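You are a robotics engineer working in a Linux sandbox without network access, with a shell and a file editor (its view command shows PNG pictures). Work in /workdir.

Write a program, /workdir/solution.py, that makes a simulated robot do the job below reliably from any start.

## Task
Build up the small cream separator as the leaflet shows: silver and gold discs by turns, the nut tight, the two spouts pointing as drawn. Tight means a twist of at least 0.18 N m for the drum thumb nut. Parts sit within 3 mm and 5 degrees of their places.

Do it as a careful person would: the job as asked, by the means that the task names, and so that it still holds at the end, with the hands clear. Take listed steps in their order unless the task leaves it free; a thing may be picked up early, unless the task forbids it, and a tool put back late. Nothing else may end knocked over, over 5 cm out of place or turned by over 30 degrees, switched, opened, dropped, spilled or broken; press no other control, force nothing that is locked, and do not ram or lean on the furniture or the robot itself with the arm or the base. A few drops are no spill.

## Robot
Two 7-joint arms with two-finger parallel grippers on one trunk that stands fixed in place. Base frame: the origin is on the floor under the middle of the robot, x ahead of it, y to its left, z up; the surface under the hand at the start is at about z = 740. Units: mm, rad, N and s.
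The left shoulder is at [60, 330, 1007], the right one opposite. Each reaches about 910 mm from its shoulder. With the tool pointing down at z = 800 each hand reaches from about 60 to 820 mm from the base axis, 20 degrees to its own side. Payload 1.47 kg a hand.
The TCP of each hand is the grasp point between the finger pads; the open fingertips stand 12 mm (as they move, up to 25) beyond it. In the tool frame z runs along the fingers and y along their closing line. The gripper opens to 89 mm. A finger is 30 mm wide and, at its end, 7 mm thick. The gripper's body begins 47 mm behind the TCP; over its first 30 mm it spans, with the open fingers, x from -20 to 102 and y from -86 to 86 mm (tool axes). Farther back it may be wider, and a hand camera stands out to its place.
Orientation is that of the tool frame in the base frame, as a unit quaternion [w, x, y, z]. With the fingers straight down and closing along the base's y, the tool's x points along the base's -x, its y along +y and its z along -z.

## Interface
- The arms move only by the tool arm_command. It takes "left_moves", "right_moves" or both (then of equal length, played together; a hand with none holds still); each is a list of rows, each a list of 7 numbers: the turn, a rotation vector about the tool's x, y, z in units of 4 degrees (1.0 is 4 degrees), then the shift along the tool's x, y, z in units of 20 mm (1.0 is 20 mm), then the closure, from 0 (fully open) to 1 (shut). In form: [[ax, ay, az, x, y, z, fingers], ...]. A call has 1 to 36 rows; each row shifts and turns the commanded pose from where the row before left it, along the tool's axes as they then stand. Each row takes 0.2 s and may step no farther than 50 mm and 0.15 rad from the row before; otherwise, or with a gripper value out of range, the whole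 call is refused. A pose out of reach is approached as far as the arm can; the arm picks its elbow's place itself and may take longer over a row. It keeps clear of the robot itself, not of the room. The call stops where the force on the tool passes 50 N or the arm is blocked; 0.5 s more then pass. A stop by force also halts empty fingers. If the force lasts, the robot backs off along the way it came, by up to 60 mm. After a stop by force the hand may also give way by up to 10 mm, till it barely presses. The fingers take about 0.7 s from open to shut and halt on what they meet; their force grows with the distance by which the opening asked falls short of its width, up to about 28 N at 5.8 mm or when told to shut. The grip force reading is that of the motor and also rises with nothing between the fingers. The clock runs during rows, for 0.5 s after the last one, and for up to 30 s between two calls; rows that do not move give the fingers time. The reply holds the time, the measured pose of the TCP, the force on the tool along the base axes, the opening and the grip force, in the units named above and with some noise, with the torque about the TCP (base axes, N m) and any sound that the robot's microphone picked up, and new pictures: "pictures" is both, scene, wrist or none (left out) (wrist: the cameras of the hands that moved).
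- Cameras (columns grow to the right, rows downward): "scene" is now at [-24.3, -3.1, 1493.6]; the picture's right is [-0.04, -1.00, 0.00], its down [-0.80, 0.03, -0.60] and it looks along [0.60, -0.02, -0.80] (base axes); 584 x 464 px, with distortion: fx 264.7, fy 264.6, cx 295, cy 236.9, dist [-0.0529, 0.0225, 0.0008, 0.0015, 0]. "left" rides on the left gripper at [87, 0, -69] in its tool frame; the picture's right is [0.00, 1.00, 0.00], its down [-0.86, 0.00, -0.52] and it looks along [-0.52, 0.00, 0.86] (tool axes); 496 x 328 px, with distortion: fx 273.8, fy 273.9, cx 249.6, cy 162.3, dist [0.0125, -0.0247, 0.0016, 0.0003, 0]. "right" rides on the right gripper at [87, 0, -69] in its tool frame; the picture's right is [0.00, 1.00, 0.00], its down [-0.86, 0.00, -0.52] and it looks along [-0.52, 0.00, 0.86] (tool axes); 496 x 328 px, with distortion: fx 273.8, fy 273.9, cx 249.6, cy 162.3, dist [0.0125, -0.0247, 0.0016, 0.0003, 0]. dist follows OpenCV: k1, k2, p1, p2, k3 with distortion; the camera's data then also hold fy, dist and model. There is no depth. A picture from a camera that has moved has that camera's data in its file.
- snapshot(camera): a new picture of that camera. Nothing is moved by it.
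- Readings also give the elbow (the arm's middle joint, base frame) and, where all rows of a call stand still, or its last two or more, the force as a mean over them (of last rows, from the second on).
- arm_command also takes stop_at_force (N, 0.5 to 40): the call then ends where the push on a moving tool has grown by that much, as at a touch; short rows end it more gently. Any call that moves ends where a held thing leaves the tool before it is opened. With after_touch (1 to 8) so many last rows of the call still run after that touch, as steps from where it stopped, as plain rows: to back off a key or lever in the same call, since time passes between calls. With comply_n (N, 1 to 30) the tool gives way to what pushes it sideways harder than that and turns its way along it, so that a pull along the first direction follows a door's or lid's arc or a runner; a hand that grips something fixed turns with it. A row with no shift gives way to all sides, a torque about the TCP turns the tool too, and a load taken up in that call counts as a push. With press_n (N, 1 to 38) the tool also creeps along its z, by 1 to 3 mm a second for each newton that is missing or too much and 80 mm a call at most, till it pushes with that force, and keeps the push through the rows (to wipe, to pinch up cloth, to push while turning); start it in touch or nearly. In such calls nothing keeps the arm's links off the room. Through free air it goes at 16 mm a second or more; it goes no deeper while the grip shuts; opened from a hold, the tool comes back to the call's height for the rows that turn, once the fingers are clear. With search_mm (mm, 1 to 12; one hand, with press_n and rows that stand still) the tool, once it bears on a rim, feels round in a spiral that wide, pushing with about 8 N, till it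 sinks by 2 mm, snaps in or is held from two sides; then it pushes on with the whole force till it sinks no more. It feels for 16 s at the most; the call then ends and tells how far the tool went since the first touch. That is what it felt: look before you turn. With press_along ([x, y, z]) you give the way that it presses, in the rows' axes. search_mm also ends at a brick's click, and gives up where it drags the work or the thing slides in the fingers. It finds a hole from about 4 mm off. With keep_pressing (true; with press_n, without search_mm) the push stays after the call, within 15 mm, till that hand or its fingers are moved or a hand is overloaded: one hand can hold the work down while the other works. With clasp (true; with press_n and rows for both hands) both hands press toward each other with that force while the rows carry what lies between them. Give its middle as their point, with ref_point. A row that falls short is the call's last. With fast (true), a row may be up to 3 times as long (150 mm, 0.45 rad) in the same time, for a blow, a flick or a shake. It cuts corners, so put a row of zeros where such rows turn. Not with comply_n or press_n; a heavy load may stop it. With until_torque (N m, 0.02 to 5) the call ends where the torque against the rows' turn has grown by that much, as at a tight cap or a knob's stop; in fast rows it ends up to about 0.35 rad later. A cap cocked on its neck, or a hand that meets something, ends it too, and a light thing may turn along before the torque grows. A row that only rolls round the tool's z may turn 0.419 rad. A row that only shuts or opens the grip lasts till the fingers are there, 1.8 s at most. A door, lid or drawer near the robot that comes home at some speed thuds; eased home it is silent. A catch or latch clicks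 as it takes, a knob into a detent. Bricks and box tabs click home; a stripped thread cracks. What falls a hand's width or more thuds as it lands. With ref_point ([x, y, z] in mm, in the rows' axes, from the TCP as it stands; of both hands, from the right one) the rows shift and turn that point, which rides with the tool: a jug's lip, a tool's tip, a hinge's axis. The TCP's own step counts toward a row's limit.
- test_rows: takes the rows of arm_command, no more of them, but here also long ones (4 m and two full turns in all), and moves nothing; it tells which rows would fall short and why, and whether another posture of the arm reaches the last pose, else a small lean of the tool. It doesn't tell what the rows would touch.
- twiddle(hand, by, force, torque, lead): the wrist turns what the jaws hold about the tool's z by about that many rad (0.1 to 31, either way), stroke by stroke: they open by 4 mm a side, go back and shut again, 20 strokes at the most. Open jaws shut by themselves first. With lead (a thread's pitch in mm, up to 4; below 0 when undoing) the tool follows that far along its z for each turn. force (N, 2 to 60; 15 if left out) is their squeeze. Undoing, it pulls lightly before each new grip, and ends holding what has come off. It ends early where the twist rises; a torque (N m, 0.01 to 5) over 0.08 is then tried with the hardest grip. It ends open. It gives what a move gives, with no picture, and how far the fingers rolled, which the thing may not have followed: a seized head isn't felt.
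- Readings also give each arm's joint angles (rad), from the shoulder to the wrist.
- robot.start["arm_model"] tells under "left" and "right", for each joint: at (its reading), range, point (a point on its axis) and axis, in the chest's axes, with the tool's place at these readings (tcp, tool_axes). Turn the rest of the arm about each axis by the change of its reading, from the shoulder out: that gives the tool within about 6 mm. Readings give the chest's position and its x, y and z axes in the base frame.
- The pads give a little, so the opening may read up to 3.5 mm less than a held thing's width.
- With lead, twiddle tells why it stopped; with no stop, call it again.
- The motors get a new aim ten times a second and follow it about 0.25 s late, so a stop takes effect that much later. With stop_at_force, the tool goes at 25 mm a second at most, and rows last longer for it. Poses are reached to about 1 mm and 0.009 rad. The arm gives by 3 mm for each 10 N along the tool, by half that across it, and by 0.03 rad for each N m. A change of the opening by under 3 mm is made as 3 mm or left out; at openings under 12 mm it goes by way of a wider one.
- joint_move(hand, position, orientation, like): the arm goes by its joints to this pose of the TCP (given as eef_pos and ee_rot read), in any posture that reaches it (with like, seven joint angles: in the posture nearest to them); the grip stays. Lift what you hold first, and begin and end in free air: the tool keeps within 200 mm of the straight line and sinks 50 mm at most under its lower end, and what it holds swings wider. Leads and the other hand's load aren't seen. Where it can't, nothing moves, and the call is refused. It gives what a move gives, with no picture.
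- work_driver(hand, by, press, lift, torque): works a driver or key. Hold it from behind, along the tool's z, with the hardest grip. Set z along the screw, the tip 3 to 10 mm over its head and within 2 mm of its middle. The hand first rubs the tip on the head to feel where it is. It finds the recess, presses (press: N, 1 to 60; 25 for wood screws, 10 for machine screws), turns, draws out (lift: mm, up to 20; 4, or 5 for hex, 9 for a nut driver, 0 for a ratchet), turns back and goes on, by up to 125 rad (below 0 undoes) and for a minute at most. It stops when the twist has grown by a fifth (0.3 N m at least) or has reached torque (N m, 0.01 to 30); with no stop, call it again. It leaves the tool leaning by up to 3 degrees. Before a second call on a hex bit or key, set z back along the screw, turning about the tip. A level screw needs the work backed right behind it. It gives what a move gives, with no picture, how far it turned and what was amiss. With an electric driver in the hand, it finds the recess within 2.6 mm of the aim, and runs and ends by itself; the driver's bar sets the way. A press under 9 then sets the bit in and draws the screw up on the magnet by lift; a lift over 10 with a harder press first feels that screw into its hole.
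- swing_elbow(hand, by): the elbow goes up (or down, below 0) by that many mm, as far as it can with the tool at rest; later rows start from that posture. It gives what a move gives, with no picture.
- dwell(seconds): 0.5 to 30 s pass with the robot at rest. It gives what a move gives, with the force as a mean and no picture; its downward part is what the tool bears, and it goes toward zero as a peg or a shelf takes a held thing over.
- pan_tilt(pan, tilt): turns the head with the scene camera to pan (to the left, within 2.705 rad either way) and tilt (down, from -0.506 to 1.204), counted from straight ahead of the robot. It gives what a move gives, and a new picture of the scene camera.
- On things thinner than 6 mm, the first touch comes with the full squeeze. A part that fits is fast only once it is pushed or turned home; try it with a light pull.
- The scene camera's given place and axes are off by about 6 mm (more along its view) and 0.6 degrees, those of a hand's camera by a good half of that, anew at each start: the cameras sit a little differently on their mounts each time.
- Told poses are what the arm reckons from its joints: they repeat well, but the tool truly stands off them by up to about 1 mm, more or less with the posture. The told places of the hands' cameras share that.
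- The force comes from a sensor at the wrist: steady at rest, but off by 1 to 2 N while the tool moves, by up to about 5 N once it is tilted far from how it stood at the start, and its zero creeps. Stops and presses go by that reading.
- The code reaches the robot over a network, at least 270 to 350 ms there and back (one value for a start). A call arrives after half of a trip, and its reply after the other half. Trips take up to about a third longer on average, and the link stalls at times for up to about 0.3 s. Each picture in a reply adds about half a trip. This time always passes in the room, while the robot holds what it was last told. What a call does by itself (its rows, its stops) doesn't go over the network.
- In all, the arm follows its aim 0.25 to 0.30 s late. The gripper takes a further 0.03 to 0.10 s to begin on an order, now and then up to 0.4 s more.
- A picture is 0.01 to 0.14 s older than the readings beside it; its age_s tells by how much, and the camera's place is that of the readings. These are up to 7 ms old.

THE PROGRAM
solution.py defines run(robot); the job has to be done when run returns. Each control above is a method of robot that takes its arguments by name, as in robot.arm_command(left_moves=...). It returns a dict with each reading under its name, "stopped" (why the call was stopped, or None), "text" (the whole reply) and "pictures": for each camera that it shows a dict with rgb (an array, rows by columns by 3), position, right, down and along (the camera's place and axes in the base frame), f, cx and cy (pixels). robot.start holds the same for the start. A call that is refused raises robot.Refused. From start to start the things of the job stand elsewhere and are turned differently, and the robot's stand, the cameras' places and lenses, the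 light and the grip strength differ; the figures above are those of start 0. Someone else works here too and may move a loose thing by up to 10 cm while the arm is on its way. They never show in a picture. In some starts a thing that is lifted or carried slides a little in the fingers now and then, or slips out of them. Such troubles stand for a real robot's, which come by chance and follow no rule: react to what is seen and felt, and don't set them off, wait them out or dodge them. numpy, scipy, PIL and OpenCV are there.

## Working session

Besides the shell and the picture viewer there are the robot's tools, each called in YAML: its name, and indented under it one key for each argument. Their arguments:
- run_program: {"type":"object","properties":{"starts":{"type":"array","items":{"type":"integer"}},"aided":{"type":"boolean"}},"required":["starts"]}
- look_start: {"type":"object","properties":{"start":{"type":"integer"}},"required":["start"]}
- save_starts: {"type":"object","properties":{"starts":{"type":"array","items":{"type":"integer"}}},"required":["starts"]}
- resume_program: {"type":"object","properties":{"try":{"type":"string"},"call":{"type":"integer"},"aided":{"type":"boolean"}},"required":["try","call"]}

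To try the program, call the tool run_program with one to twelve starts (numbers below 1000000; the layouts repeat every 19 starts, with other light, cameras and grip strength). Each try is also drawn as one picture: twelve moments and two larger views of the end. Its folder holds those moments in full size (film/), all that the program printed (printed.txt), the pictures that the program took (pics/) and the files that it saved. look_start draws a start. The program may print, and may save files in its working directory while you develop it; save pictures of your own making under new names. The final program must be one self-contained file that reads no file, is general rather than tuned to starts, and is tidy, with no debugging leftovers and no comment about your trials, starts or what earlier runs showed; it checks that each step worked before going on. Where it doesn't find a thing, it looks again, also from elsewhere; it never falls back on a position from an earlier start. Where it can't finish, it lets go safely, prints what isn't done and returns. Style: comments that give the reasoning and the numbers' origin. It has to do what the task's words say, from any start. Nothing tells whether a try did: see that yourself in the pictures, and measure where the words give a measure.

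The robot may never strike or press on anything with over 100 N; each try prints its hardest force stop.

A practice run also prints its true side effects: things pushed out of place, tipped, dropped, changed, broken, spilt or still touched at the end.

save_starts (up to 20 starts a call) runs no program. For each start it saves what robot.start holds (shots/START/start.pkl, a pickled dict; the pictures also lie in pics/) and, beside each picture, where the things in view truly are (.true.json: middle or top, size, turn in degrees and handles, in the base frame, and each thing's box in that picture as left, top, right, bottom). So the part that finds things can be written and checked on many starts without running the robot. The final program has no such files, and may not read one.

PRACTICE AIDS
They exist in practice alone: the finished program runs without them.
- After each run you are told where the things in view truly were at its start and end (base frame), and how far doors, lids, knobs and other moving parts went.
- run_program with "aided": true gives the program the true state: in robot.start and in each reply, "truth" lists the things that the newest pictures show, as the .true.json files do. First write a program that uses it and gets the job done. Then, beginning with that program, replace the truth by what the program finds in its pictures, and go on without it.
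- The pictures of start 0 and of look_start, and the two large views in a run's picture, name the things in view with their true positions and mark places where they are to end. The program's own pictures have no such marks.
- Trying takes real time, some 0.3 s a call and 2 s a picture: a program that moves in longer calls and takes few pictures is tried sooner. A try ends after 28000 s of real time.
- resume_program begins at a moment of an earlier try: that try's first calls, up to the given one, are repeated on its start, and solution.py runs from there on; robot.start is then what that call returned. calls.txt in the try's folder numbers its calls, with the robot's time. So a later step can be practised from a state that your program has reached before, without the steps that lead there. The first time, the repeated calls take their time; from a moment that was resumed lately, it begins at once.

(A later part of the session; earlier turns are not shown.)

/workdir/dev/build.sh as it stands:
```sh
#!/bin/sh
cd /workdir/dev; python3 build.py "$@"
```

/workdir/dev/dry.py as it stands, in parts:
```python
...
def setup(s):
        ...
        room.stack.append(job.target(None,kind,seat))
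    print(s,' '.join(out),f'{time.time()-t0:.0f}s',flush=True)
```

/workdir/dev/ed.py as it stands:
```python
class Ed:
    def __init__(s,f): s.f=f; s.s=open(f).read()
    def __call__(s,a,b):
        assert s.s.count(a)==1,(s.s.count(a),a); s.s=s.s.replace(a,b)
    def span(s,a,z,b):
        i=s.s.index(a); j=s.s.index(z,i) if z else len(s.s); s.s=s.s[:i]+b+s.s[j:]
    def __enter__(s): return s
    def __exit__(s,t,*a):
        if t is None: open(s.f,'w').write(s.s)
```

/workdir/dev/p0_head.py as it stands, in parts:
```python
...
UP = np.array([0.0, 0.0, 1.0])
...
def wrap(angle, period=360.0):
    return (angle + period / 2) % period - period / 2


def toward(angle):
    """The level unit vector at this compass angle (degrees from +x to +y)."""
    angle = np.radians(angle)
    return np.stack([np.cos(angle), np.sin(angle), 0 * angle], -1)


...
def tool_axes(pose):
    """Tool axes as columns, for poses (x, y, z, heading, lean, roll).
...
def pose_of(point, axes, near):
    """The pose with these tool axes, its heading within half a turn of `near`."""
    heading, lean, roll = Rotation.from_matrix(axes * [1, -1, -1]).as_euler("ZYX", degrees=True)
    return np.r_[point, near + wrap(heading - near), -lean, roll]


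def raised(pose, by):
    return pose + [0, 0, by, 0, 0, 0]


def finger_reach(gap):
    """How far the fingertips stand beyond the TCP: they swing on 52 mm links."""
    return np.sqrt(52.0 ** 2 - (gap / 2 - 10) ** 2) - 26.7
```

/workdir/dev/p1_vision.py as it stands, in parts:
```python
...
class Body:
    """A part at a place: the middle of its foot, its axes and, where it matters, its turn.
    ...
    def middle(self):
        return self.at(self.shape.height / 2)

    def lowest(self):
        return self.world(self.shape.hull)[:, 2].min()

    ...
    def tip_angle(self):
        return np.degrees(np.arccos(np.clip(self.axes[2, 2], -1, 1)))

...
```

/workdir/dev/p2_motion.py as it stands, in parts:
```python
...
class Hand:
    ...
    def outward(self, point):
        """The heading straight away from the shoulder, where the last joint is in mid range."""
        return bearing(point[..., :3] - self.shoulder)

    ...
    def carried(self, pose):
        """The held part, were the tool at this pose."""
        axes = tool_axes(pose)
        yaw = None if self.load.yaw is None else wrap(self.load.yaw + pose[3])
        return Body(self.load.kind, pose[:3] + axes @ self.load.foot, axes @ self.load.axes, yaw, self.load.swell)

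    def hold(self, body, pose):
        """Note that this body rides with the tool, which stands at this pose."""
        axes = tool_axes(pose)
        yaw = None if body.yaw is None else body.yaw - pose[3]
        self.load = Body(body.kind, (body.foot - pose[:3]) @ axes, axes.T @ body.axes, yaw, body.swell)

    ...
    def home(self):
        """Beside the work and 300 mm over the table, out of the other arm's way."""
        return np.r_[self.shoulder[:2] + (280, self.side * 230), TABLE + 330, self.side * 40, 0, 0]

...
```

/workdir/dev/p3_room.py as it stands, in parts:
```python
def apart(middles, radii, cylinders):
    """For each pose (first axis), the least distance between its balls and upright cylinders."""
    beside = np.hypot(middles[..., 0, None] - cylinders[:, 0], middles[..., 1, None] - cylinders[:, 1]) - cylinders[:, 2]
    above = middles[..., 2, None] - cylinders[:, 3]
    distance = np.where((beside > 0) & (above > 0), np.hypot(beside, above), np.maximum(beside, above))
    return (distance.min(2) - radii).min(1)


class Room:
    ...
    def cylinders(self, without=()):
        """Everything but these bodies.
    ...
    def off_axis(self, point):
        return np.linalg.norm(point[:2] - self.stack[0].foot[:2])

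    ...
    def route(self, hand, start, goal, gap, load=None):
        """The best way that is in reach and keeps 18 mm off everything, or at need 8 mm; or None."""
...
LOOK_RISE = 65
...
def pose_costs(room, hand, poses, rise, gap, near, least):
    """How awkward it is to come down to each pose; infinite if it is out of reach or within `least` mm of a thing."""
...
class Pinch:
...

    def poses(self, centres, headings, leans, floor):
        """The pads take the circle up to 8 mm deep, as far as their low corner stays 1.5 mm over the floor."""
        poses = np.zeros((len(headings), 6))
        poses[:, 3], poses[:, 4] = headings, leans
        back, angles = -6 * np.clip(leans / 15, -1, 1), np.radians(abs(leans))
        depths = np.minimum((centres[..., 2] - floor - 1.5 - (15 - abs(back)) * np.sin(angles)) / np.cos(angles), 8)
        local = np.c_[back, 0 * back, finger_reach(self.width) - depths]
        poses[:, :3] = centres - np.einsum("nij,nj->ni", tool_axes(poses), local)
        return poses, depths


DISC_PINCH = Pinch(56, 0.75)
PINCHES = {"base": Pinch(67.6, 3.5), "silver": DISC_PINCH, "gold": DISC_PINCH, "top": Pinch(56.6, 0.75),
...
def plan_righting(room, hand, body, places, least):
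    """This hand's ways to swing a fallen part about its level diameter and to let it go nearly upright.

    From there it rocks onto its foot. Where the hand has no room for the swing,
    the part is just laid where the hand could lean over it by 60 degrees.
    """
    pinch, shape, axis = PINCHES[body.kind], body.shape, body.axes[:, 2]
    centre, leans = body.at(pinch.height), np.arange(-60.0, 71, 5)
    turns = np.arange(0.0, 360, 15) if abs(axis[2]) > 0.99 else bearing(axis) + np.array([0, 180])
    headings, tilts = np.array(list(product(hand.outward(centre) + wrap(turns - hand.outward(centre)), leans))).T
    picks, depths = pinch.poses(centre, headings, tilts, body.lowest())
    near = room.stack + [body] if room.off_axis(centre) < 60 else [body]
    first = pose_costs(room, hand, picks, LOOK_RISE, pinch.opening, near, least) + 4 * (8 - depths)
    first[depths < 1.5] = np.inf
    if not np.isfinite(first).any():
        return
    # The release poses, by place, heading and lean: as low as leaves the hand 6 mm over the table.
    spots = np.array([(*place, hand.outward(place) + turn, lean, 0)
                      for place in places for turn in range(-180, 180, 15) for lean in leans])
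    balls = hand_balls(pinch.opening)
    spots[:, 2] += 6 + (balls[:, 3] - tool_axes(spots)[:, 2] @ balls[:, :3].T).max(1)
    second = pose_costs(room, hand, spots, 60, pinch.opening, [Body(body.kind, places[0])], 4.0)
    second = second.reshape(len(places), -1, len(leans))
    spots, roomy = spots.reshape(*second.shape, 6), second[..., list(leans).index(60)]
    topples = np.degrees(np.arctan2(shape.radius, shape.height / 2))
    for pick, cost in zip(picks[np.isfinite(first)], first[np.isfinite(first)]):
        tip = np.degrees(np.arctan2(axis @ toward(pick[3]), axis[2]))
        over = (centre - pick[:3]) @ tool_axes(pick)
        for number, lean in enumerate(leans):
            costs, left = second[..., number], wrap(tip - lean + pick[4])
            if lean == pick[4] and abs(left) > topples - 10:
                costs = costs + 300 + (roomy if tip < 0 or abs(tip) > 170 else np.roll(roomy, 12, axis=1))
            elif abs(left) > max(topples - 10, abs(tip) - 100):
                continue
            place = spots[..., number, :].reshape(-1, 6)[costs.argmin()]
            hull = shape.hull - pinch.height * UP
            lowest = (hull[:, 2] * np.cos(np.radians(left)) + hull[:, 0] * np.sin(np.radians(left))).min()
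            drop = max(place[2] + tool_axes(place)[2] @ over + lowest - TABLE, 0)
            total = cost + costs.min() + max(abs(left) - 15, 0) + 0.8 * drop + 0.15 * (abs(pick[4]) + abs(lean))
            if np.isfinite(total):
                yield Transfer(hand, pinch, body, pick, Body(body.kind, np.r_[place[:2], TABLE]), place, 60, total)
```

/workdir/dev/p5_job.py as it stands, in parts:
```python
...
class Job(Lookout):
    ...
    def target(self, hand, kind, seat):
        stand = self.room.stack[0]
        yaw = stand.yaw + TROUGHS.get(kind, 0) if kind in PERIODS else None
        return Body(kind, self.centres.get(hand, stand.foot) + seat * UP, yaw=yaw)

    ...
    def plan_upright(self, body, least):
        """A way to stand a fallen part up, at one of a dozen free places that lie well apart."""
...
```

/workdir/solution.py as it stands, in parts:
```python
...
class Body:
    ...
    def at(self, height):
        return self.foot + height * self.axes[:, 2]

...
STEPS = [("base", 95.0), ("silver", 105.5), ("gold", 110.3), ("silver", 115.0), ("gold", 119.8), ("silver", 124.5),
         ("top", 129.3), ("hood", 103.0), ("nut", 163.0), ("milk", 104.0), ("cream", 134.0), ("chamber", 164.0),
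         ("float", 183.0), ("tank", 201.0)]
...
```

```bash
cd /workdir/dev; python3 - <<'E'
from ed import Ed
with Ed('p5_job.py') as r:
    r("        hand.transfer = transfer\n","        hand.transfer, transfer.pick = transfer, pose\n")
    r("pose = hand.transfer.pick.copy()","pose = hand.transfer.pick")
E
cat > dry2.py <<'E'
from dry import *
rnd=np.random.default_rng(int(sys.argv[1]))
for s in map(int,sys.argv[2:]):
    out=[]; t0=time.time()
    for kind,tilt in (('silver',180),('silver',180),('hood',122),('hood',122),('hood',90),('top',124),('nut',90),('base',112),('float',142),('gold',15)):
        job=setup(s); room=job.room; n=[k for k,_ in STEPS].index(kind)
        for k,seat in STEPS[:n]:
            room.loose.remove([b for b in room.loose if b.kind==k][0]); room.stack.append(job.target(None,k,seat))
        old=[b for b in room.loose if b.kind==kind][0]
        while True:
            p=old.foot+(room.stack[0].foot-old.foot)*rnd.random()+np.r_[rnd.normal(0,50,2),0]; p[2]=740
            C=room.cylinders([old])[:-1]
            if apart(p[None,None]-100*UP,0,C[C[:,3]>753])[0]>old.shape.radius+3: break
        floor=752 if apart(p[None,None]-100*UP,0,C)[0]<0 else 740
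        b=Body(kind,p,Rotation.from_euler('ZY',[rnd.random()*360,tilt],degrees=True).as_matrix()); b.foot+=p-b.middle(); b.foot[2]+=floor-b.lowest()
        room.loose[room.loose.index(old)]=b; o=f'{kind[:3]}{tilt}{"B"*(floor>740)}:'
        for _ in range(3):
            t=job.plan_upright(b,1.0) or job.plan_upright(b,-6.0)
            if t is None: o+='NONE'; break
            h=t.hand; r1=room.route(h,h.home(),raised(t.pick,LOOK_RISE),t.grip.opening); h.hold(b,t.pick); room.loose.remove(b)
            r2=room.route(h,raised(t.pick,60),raised(t.place,60),t.grip.width,h.load); b=h.carried(t.place); h.load=None
            o+=f"{h.name[0]}{t.pick[4]:.0f}>{t.place[4]:.0f}={b.tip_angle():.0f}d{b.lowest()-740:.0f}"+('' if r1 else '!R1')+('' if r2 else '!R2')+','
            b.foot[2]+=740-b.lowest(); room.loose.append(b)
            if t.pick[4]!=t.place[4]: break
        out.append(o)
    print(s,' '.join(out),f'{time.time()-t0:.0f}s',flush=True)
E
(python3 dry2.py 1 0 1 2 3 4 > /tmp/d1.txt 2>&1 &  python3 dry2.py 2 8 9 10 11 14 > /tmp/d2.txt 2>&1; wait); cat /tmp/d1.txt /tmp/d2.txt
```

```text
0 sil180:l-40>70=70d0, sil180:l-40>70=70d0, hoo122:NONE hoo122:l-35>-35=122d-25,l-30>-30=122d-25,l40>40=122d-25, hoo90:l55>55=90d-20,l-15>60=15d0, top124:l-10>70=44d4, nut90:l40>-35=15d13, bas112:l70>70=112d-18,l-20>65=27d7, flo142:NONE gol15:l25>0=10d-0, 16s
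1 sil180:l-40>70=70d0, sil180:l-45>70=65d1, hoo122:NONE hoo122:r-50>40=32d-11, hoo90:r40>-35=15d-5, top124B:r40>-40=44d1, nut90:r35>-40=15d14, bas112:l25>25=112d-22,NONE flo142:r-40>70=32d10, gol15:r-25>0=10d-0, 15s
2 sil180:r70>-40=70d-5, sil180:l-35>70=75d-1, hoo122:r25>-60=37d34, hoo122:r0>0=122d-28,r-45>60=17d-1, hoo90:r20>-35=35d-14, top124B:l65>-25=34d1, nut90:l65>-10=15d7, bas112:NONE flo142:r-40>70=32d10, gol15:r0>0=15d1,r0>0=15d1,r0>0=15d1, 16s
3 sil180:l-40>70=70d0, sil180:l-45>70=65d1, hoo122:r45>45=122d-24,r45>45=122d-24,r45>45=122d-24, hoo122:r-35>-35=122d-25,r-35>-35=122d-25,r-35>-35=122d-25, hoo90:r-20>55=15d-1, top124:l-45>60=19d15, nut90:l70>-5=15d5, bas112:NONE flo142:r70>-40=32d5, gol15:r0>0=15d1,r0>0=15d1,r0>0=15d1, 15s
4 sil180:l-45>70=65d1, sil180:l-45>70=65d1, hoo122:l-15>-15=122d-27,r40>40=122d-25,r-15>-15=122d-27, hoo122:r-15>-15=122d-27,r-15>-15=122d-27,r-15>-15=122d-27, hoo90:r10>70=30d-14, top124:r55>-35=34d4, nut90:l60>-15=15d8, bas112:r0>0=112d-24,r-15>70=27d8, flo142:r0>0=142d-8,r65>-40=37d3, gol15:r-25>-25=15d-0,r0>0=15d1,r0>0=15d1, 19s
8 sil180:l-40>70=70d0, sil180:l-30>70=80d-1, hoo122B:l-45>60=17d-1, hoo122:l20>20=122d-26,l-45>60=17d-1, hoo90:NONE top124:l-15>55=54d1, nut90:l-30>45=15d15, bas112:l35>-50=27d26, flo142:r-40>70=32d10, gol15:l0>0=15d1,l0>0=15d1,l0>0=15d1, 14s
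9 sil180:r55>-45=80d3, sil180:r5>5=180d-4,r55>-45=80d3, hoo122B:r50>50=122d-24,NONE hoo122:r15>15=122d-27,NONE hoo90:NONE top124B:r70>-35=19d10, nut90:r45>-30=15d11, bas112:r0>0=112d-24,NONE flo142:r70>-35=37d2, gol15B:r10>10=15d0,r-15>-50=50d9, 12s
10 sil180:l-40>70=70d0, sil180:l-40>70=70d0, hoo122:NONE hoo122:NONE hoo90:NONE top124:l-15>55=54d1, nut90:NONE bas112:NONE flo142:NONE gol15:NONE 9s
11 sil180:r-40>65=75d-1, sil180:r-40>65=75d-1, hoo122:l-50>55=17d-2, hoo122:r70>-35=17d-6, hoo90:r-10>65=15d-1, top124B:l-50>45=29d8, nut90:r35>-40=15d14, bas112:r15>15=112d-23,l40>-45=27d14, flo142:r-40>70=32d10, gol15:r5>0=20d-2, 15s
14 sil180:l-45>70=65d1, sil180:l70>-40=70d-5, hoo122:r-20>70=32d-5, hoo122:l-15>70=37d-7, hoo90:r0>70=20d-6, top124B:r-40>50=34d7, nut90:r0>-40=50d5, bas112:l-15>70=27d8, flo142:r-20>70=52d4, gol15:NONE 14s
```

```bash
cd /workdir/dev; python3 - <<'E'
from ed import Ed
with Ed('p3_room.py') as r:
    r("        others = everything = self.cylinders()\n","        others = everything = self.cylinders([one for one in near if one.tip_angle() > 20])\n")
    r("if not any(np.linalg.norm(body.foot[:2] - peg[:2]) < 20 for body in without)]","if not any(np.linalg.norm(body.foot - peg) < 8 for body in without)]")
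    r("np.arange(-60.0, 71, 5)","np.arange(-60.0, 81, 5)")
    r("            elif abs(left) > max(topples - 10, abs(tip) - 100):\n","            elif abs(left) > (topples - 10 if pinch is DISC_PINCH else max(topples - 10, abs(tip) - 90)):\n")
    r("+ max(abs(left) - 15, 0) + 0.8 * drop","+ max(abs(left) - 12, 0.2 * abs(left)) + 0.8 * drop")
with Ed('p5_job.py') as r:
    r("len(places) < 12 and","len(places) < 16 and")
    r("at one of a dozen free places","at one of the nearest free places")
with Ed('dry2.py') as r:
    r("if t.pick[4]!=t.place[4]: break","if b.tip_angle()<66: break")
E
(python3 dry2.py 1 0 1 2 3 4 > /tmp/d1.txt 2>&1 &  python3 dry2.py 2 8 9 10 11 14 > /tmp/d2.txt 2>&1; wait); cat /tmp/d1.txt /tmp/d2.txt
```

```text
0 sil180:l-40>80=60d3, sil180:l-40>80=60d3, hoo122:NONE hoo122:r80>-35=7d-1, hoo90:l45>-30=15d-7, top124:l-10>75=39d7, nut90:l40>-35=15d13, bas112:l70>70=112d-18,l60>-35=17d6, flo142:NONE gol15:l25>0=10d-0, 16s
1 sil180:l60>-60=60d42, sil180:l-45>75=60d3, hoo122:NONE hoo122:r-50>40=32d-11, hoo90:r-50>35=5d-0, top124B:r40>-40=44d1, nut90:r35>-40=15d14, bas112:r30>-55=27d37, flo142:r-40>75=27d12, gol15:r-25>0=10d-0, 13s
2 sil180:r70>-50=60d18, sil180:l-40>80=60d3, hoo122:r25>-60=37d34, hoo122:r-10>75=37d-8, hoo90:r25>-35=30d-12, top124B:l65>-25=34d1, nut90:l65>-10=15d7, bas112:NONE flo142:r-40>75=27d12, gol15:r0>0=15d1, 12s
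3 sil180:l-40>80=60d3, sil180:l-45>75=60d3, hoo122:r40>-45=37d-1, hoo122:r-45>60=17d-1, hoo90:r-25>50=15d-2, top124:l-40>70=14d19, nut90:l75>0=15d4, bas112:NONE flo142:r80>-40=22d8, gol15:r0>0=15d1, 16s
4 sil180:l-45>75=60d2, sil180:l-45>75=60d2, hoo122:r-25>70=27d-4, hoo122:r-45>60=17d-1, hoo90:r15>70=35d-18, top124:r55>-35=34d4, nut90:l60>-15=15d8, bas112:r0>0=112d-24,r-25>70=17d13, flo142:r0>0=142d-8,r65>-40=37d3, gol15:r-25>-25=15d-0, 21s
8 sil180:l65>-55=60d30, sil180:l-10>-10=180d-4,l70>-50=60d18, hoo122B:l-50>60=12d2, hoo122:r30>-55=37d23, hoo90:NONE top124:l-15>55=54d1, nut90:l-30>45=15d15, bas112:l60>-30=22d2, flo142:r-40>75=27d12, gol15:l0>0=15d1, 15s
9 sil180:r20>20=180d-4,r60>-60=60d42, sil180:r5>5=180d-4,r60>-60=60d42, hoo122B:r-25>60=37d-9, hoo122:r-25>60=37d-9, hoo90:NONE top124B:r75>-15=34d-2, nut90:r45>-30=15d11, bas112:r25>-60=27d49, flo142:r80>-35=27d5, gol15B:r10>10=15d0, 12s
10 sil180:l-40>80=60d3, sil180:l-40>80=60d3, hoo122:NONE hoo122:NONE hoo90:NONE top124:l-15>55=54d1, nut90:NONE bas112:NONE flo142:NONE gol15:NONE 9s
11 sil180:r20>20=180d-4,r65>-55=60d30, sil180:r20>20=180d-4,r65>-55=60d30, hoo122:r-15>-15=122d-27,l-45>55=22d-4, hoo122:r70>-35=17d-6, hoo90:l45>-35=10d-3, top124B:l-50>45=29d8, nut90:r35>-40=15d14, bas112:r30>-55=27d37, flo142:r-40>70=32d10, gol15:r5>0=20d-2, 15s
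14 sil180:l-45>75=60d2, sil180:l80>-40=60d-3, hoo122:r-15>70=37d-7, hoo122:l-15>75=32d-5, hoo90:r5>70=25d-10, top124B:l0>75=49d-1, nut90:r0>-40=50d5, bas112:l-5>80=27d6, flo142:r-20>75=47d6, gol15:NONE 13s
```

```bash
cd /workdir/dev; python3 - <<'E'
from ed import Ed
with Ed('p3_room.py') as r:
    r.span("    def poses(self, centres, headings, leans, floor):","DISC_PINCH =",'''    def poses(self, body, headings, leans, twist):
        """Tool poses at these angles, then twisted about the part's axis; and how deep the pads take the circle.

        That is up to 8 mm, as far as the fingers' low corner stays 1.5 mm over the floor.
        """
        centre, angles = body.at(self.height), np.c_[np.zeros((len(leans), 3)), headings, leans, 0 * leans]
        axes = Rotation.from_rotvec(twist * body.axes[:, 2], degrees=True).as_matrix() @ tool_axes(angles)
        back = 6 * np.clip(axes[:, 2, 0] / -0.25, -1, 1)
        corner = abs(axes[:, 2, 0]) * (15 - abs(back)) + abs(axes[:, 2, 1]) * (self.opening / 2 + 7)
        depths = np.minimum((centre[2] - corner - body.lowest() - 1.5) / np.maximum(-axes[:, 2, 2], 0.01), 8)
        points = centre - np.einsum("nij,nj->ni", axes, np.c_[back, 0 * back, finger_reach(self.width) - depths])
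        return np.array([pose_of(*one) for one in zip(points, axes, headings)]), depths


''')
    r.span("    headings, tilts = np.array(list(product(hand","    if not np.isfinite(first).any():\n        return\n",'''    headings, tilts = np.array(list(product(hand.outward(centre) + wrap(turns - hand.outward(centre)), leans))).T
    near = room.stack + [body] if room.off_axis(centre) < 60 else [body]
    first, picks = np.full(len(tilts), np.inf), np.zeros((len(tilts), 6))
    for twist in (0,) if abs(axis[2]) > 0.99 else (0, 18, -18, 35, -35):
        poses, depths = pinch.poses(body, headings, tilts, twist)
        costs = pose_costs(room, hand, poses, LOOK_RISE, pinch.opening, near, least) + 4 * (8 - depths) + 0.3 * abs(twist)
        better = (costs < first) & (depths > 1.5)
        first[better], picks[better] = costs[better], poses[better]
''')
    r.span("    for pick, cost in zip(picks[np.isfinite(first)]","            place = spots[..., number",'''    for index in np.nonzero(np.isfinite(first))[0]:
        pick, cost, tilt = picks[index], first[index], tilts[index]
        tip = np.degrees(np.arctan2(axis @ toward(headings[index]), axis[2]))
        over = (centre - pick[:3]) @ tool_axes(pick)
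        for number, lean in enumerate(leans):
            costs, left = second[..., number], wrap(tip - lean + tilt)
            if lean == tilt and abs(left) > topples - 10:
                costs = costs + 300 + (roomy if tip < 0 or abs(tip) > 170 else np.roll(roomy, 12, axis=1))
            elif abs(left) > (topples - 10 if pinch is DISC_PINCH else max(topples - 10, abs(tip) - 90)):
                continue
''')
    r("0.15 * (abs(pick[4]) + abs(lean))","0.15 * (abs(tilt) + abs(lean))")
with Ed('dry2.py') as r:
    r("o+='NONE'; break","o+=f'NONE{room.off_axis(b.middle()):.0f}'; break")
E
(python3 dry2.py 1 0 1 2 3 4 > /tmp/d1.txt 2>&1 &  python3 dry2.py 2 8 9 10 11 14 > /tmp/d2.txt 2>&1; wait); cat /tmp/d1.txt /tmp/d2.txt | grep -o "^[0-9]* \|[a-zA-Z0-9]*:[^ ]*\(NONE\|!R\)[^ ]*\|[a-zA-Z0-9]*:[^ ]*,[^ ]*,[^ ]*,\|Error.*" | tr '\n' ' '; ./build.sh state=14:27:133 count=1 tries=4
```

```text
0  1  2  3  4  8  9  10  hoo122:NONE152 hoo122:NONE97 hoo90:NONE128 bas112:NONE129 gol15:NONE99 11  14  gol15:NONE98 
```

resume_program:
  try: "runs/014_start27"
  call: 133
  aided: true

```text
start 27: the program ran to its end; ended at 673 s after 39 calls; force stops 0; side effects: none; picture: runs/015_start27/film.png
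truly, at the start (base frame, mm): drum base middle [734.0, -29.0, 779.0], turned 73.0 degrees; cone disc middle [505.0, 100.0, 771.0], turned -92.0 degrees; cone disc middle [420.0, 191.0, 771.0], turned -92.0 degrees; cone disc middle [414.0, 15.0, 771.0], turned -92.0 degrees; cone disc middle [502.0, 12.0, 771.0], turned -92.0 degrees; cone disc middle [417.0, 103.0, 771.0], turned -92.0 degrees; top disc middle [508.0, 188.0, 775.0], turned -92.0 degrees; drum hood middle [486.0, -93.0, 770.0], turned 38.0 degrees; milk spout middle [517.0, -273.0, 759.0], turned -67.0 degrees; cream spout middle [709.0, -299.0, 759.0], turned -114.0 degrees; float chamber middle [532.0, -549.0, 762.0], turned -162.0 degrees; float middle [723.0, -524.0, 752.0], turned 165.0 degrees; milk tank middle [715.0, 322.0, 794.0], turned -180.0 degrees; drum thumb nut middle [607.0, 30.0, 746.0], turned 74.0 degrees; peg board middle [461.0, 101.0, 760.0], turned -92.0 degrees
truly, at the end (base frame, mm): drum base middle [600.0, -100.0, 874.0], turned 90.0 degrees; cone disc middle [600.0, -101.0, 863.0], turned -110.0 degrees; cone disc middle [600.0, -99.0, 868.0], turned -123.0 degrees; cone disc middle [600.0, -101.0, 853.0], turned -108.0 degrees; cone disc middle [600.0, -100.0, 858.0], turned -110.0 degrees; cone disc middle [600.0, -99.0, 873.0], turned -117.0 degrees; top disc middle [600.0, -100.0, 883.0], turned -114.0 degrees; drum hood middle [600.0, -100.0, 873.0], turned -14.0 degrees; milk spout middle [517.0, -273.0, 759.0], turned -67.0 degrees; cream spout middle [709.0, -299.0, 759.0], turned -114.0 degrees; float chamber middle [532.0, -549.0, 762.0], turned -162.0 degrees; milk tank middle [715.0, 322.0, 794.0], turned -180.0 degrees; drum thumb nut middle [607.0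, 30.0, 746.0], turned 74.0 degrees; separator stand crank middle [702.0, -100.0, 781.0], turned to 0.0 degrees (shut 0.0, open 360.0); peg board middle [461.0, 101.0, 760.0], turned -92.0 degrees; separator leaflet middle [920.0, -299.0, 873.0], turned -90.0 degrees
truly, parts that move: separator stand crank turns from 0 (shut) to 360 (open) degrees: 0 at the start, 0 to 0 on the way, 0 at the end
calls 39 cpu 72.8
```

```bash
cd /workdir; ls; ls dev runs | head -150; wc -l dev/p*.py dev/hook.py; cat dev/build.sh
```

```text
dev
pics
runs
shots
solution.py
start0
tmp
dev:
bak
build.py
build.sh
c1.py
c2.py
c3.py
c4.py
cal1.py
cal2.py
col1.py
core.py
det1.py
det2.py
det3.py
drops.py
dry.py
dry2.py
e1.py
e2.py
e3.py
e4.py
ed.py
f1.py
fall.py
fin.py
fit.py
g1.py
g2.pkl
g2.py
g3.py
gd.py
geo.py
h1.py
hook.py
inh.py
kin.py
leaf.py
leaf2.py
leaf3.py
lg.py
lib0.py
marks.py
mounts.pkl
old_p4.txt
p0_head.py
p1_vision.py
p2_motion.py
p3_room.py
p4_look.py
p5_job.py
plate.py
prof.py
r1.py
r2.py
r3.py
rz.py
rz2.py
sheet.py
slides.py
t1.py
tr.py
tro.py
tro2.py
tt.py
u1.py
u2.py
u3.py
why.py

runs:
002_start14
003_start0
004_start0
005_start0
006_start14
007_start1
007_start10
007_start11
007_start13
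007_start16
007_start18
007_start3
007_start4
007_start5
007_start6
007_start7
007_start9
008_start0
009_start1
009_start2
009_start3
009_start6
009_start7
009_start9
010_start1
010_start2
010_start3
010_start6
010_start7
010_start9
011_start1
011_start11
011_start2
011_start4
011_start6
011_start9
012_start0
012_start10
012_start11
012_start12
012_start13
012_start14
012_start3
012_start5
012_start7
012_start8
013_start0
013_start15
013_start17
013_start2
013_start4
013_start8
014_start19
014_start20
014_start21
014_start22
014_start23
014_start24
014_start25
014_start26
014_start27
014_start28
014_start29
014_start30
015_start27
    63 dev/p0_head.py
   662 dev/p1_vision.py
   196 dev/p2_motion.py
   311 dev/p3_room.py
   243 dev/p4_look.py
   426 dev/p5_job.py
    14 dev/plate.py
     6 dev/prof.py
   104 dev/hook.py
  2025 total
#!/bin/sh
cd /workdir/dev; python3 build.py "$@"
```

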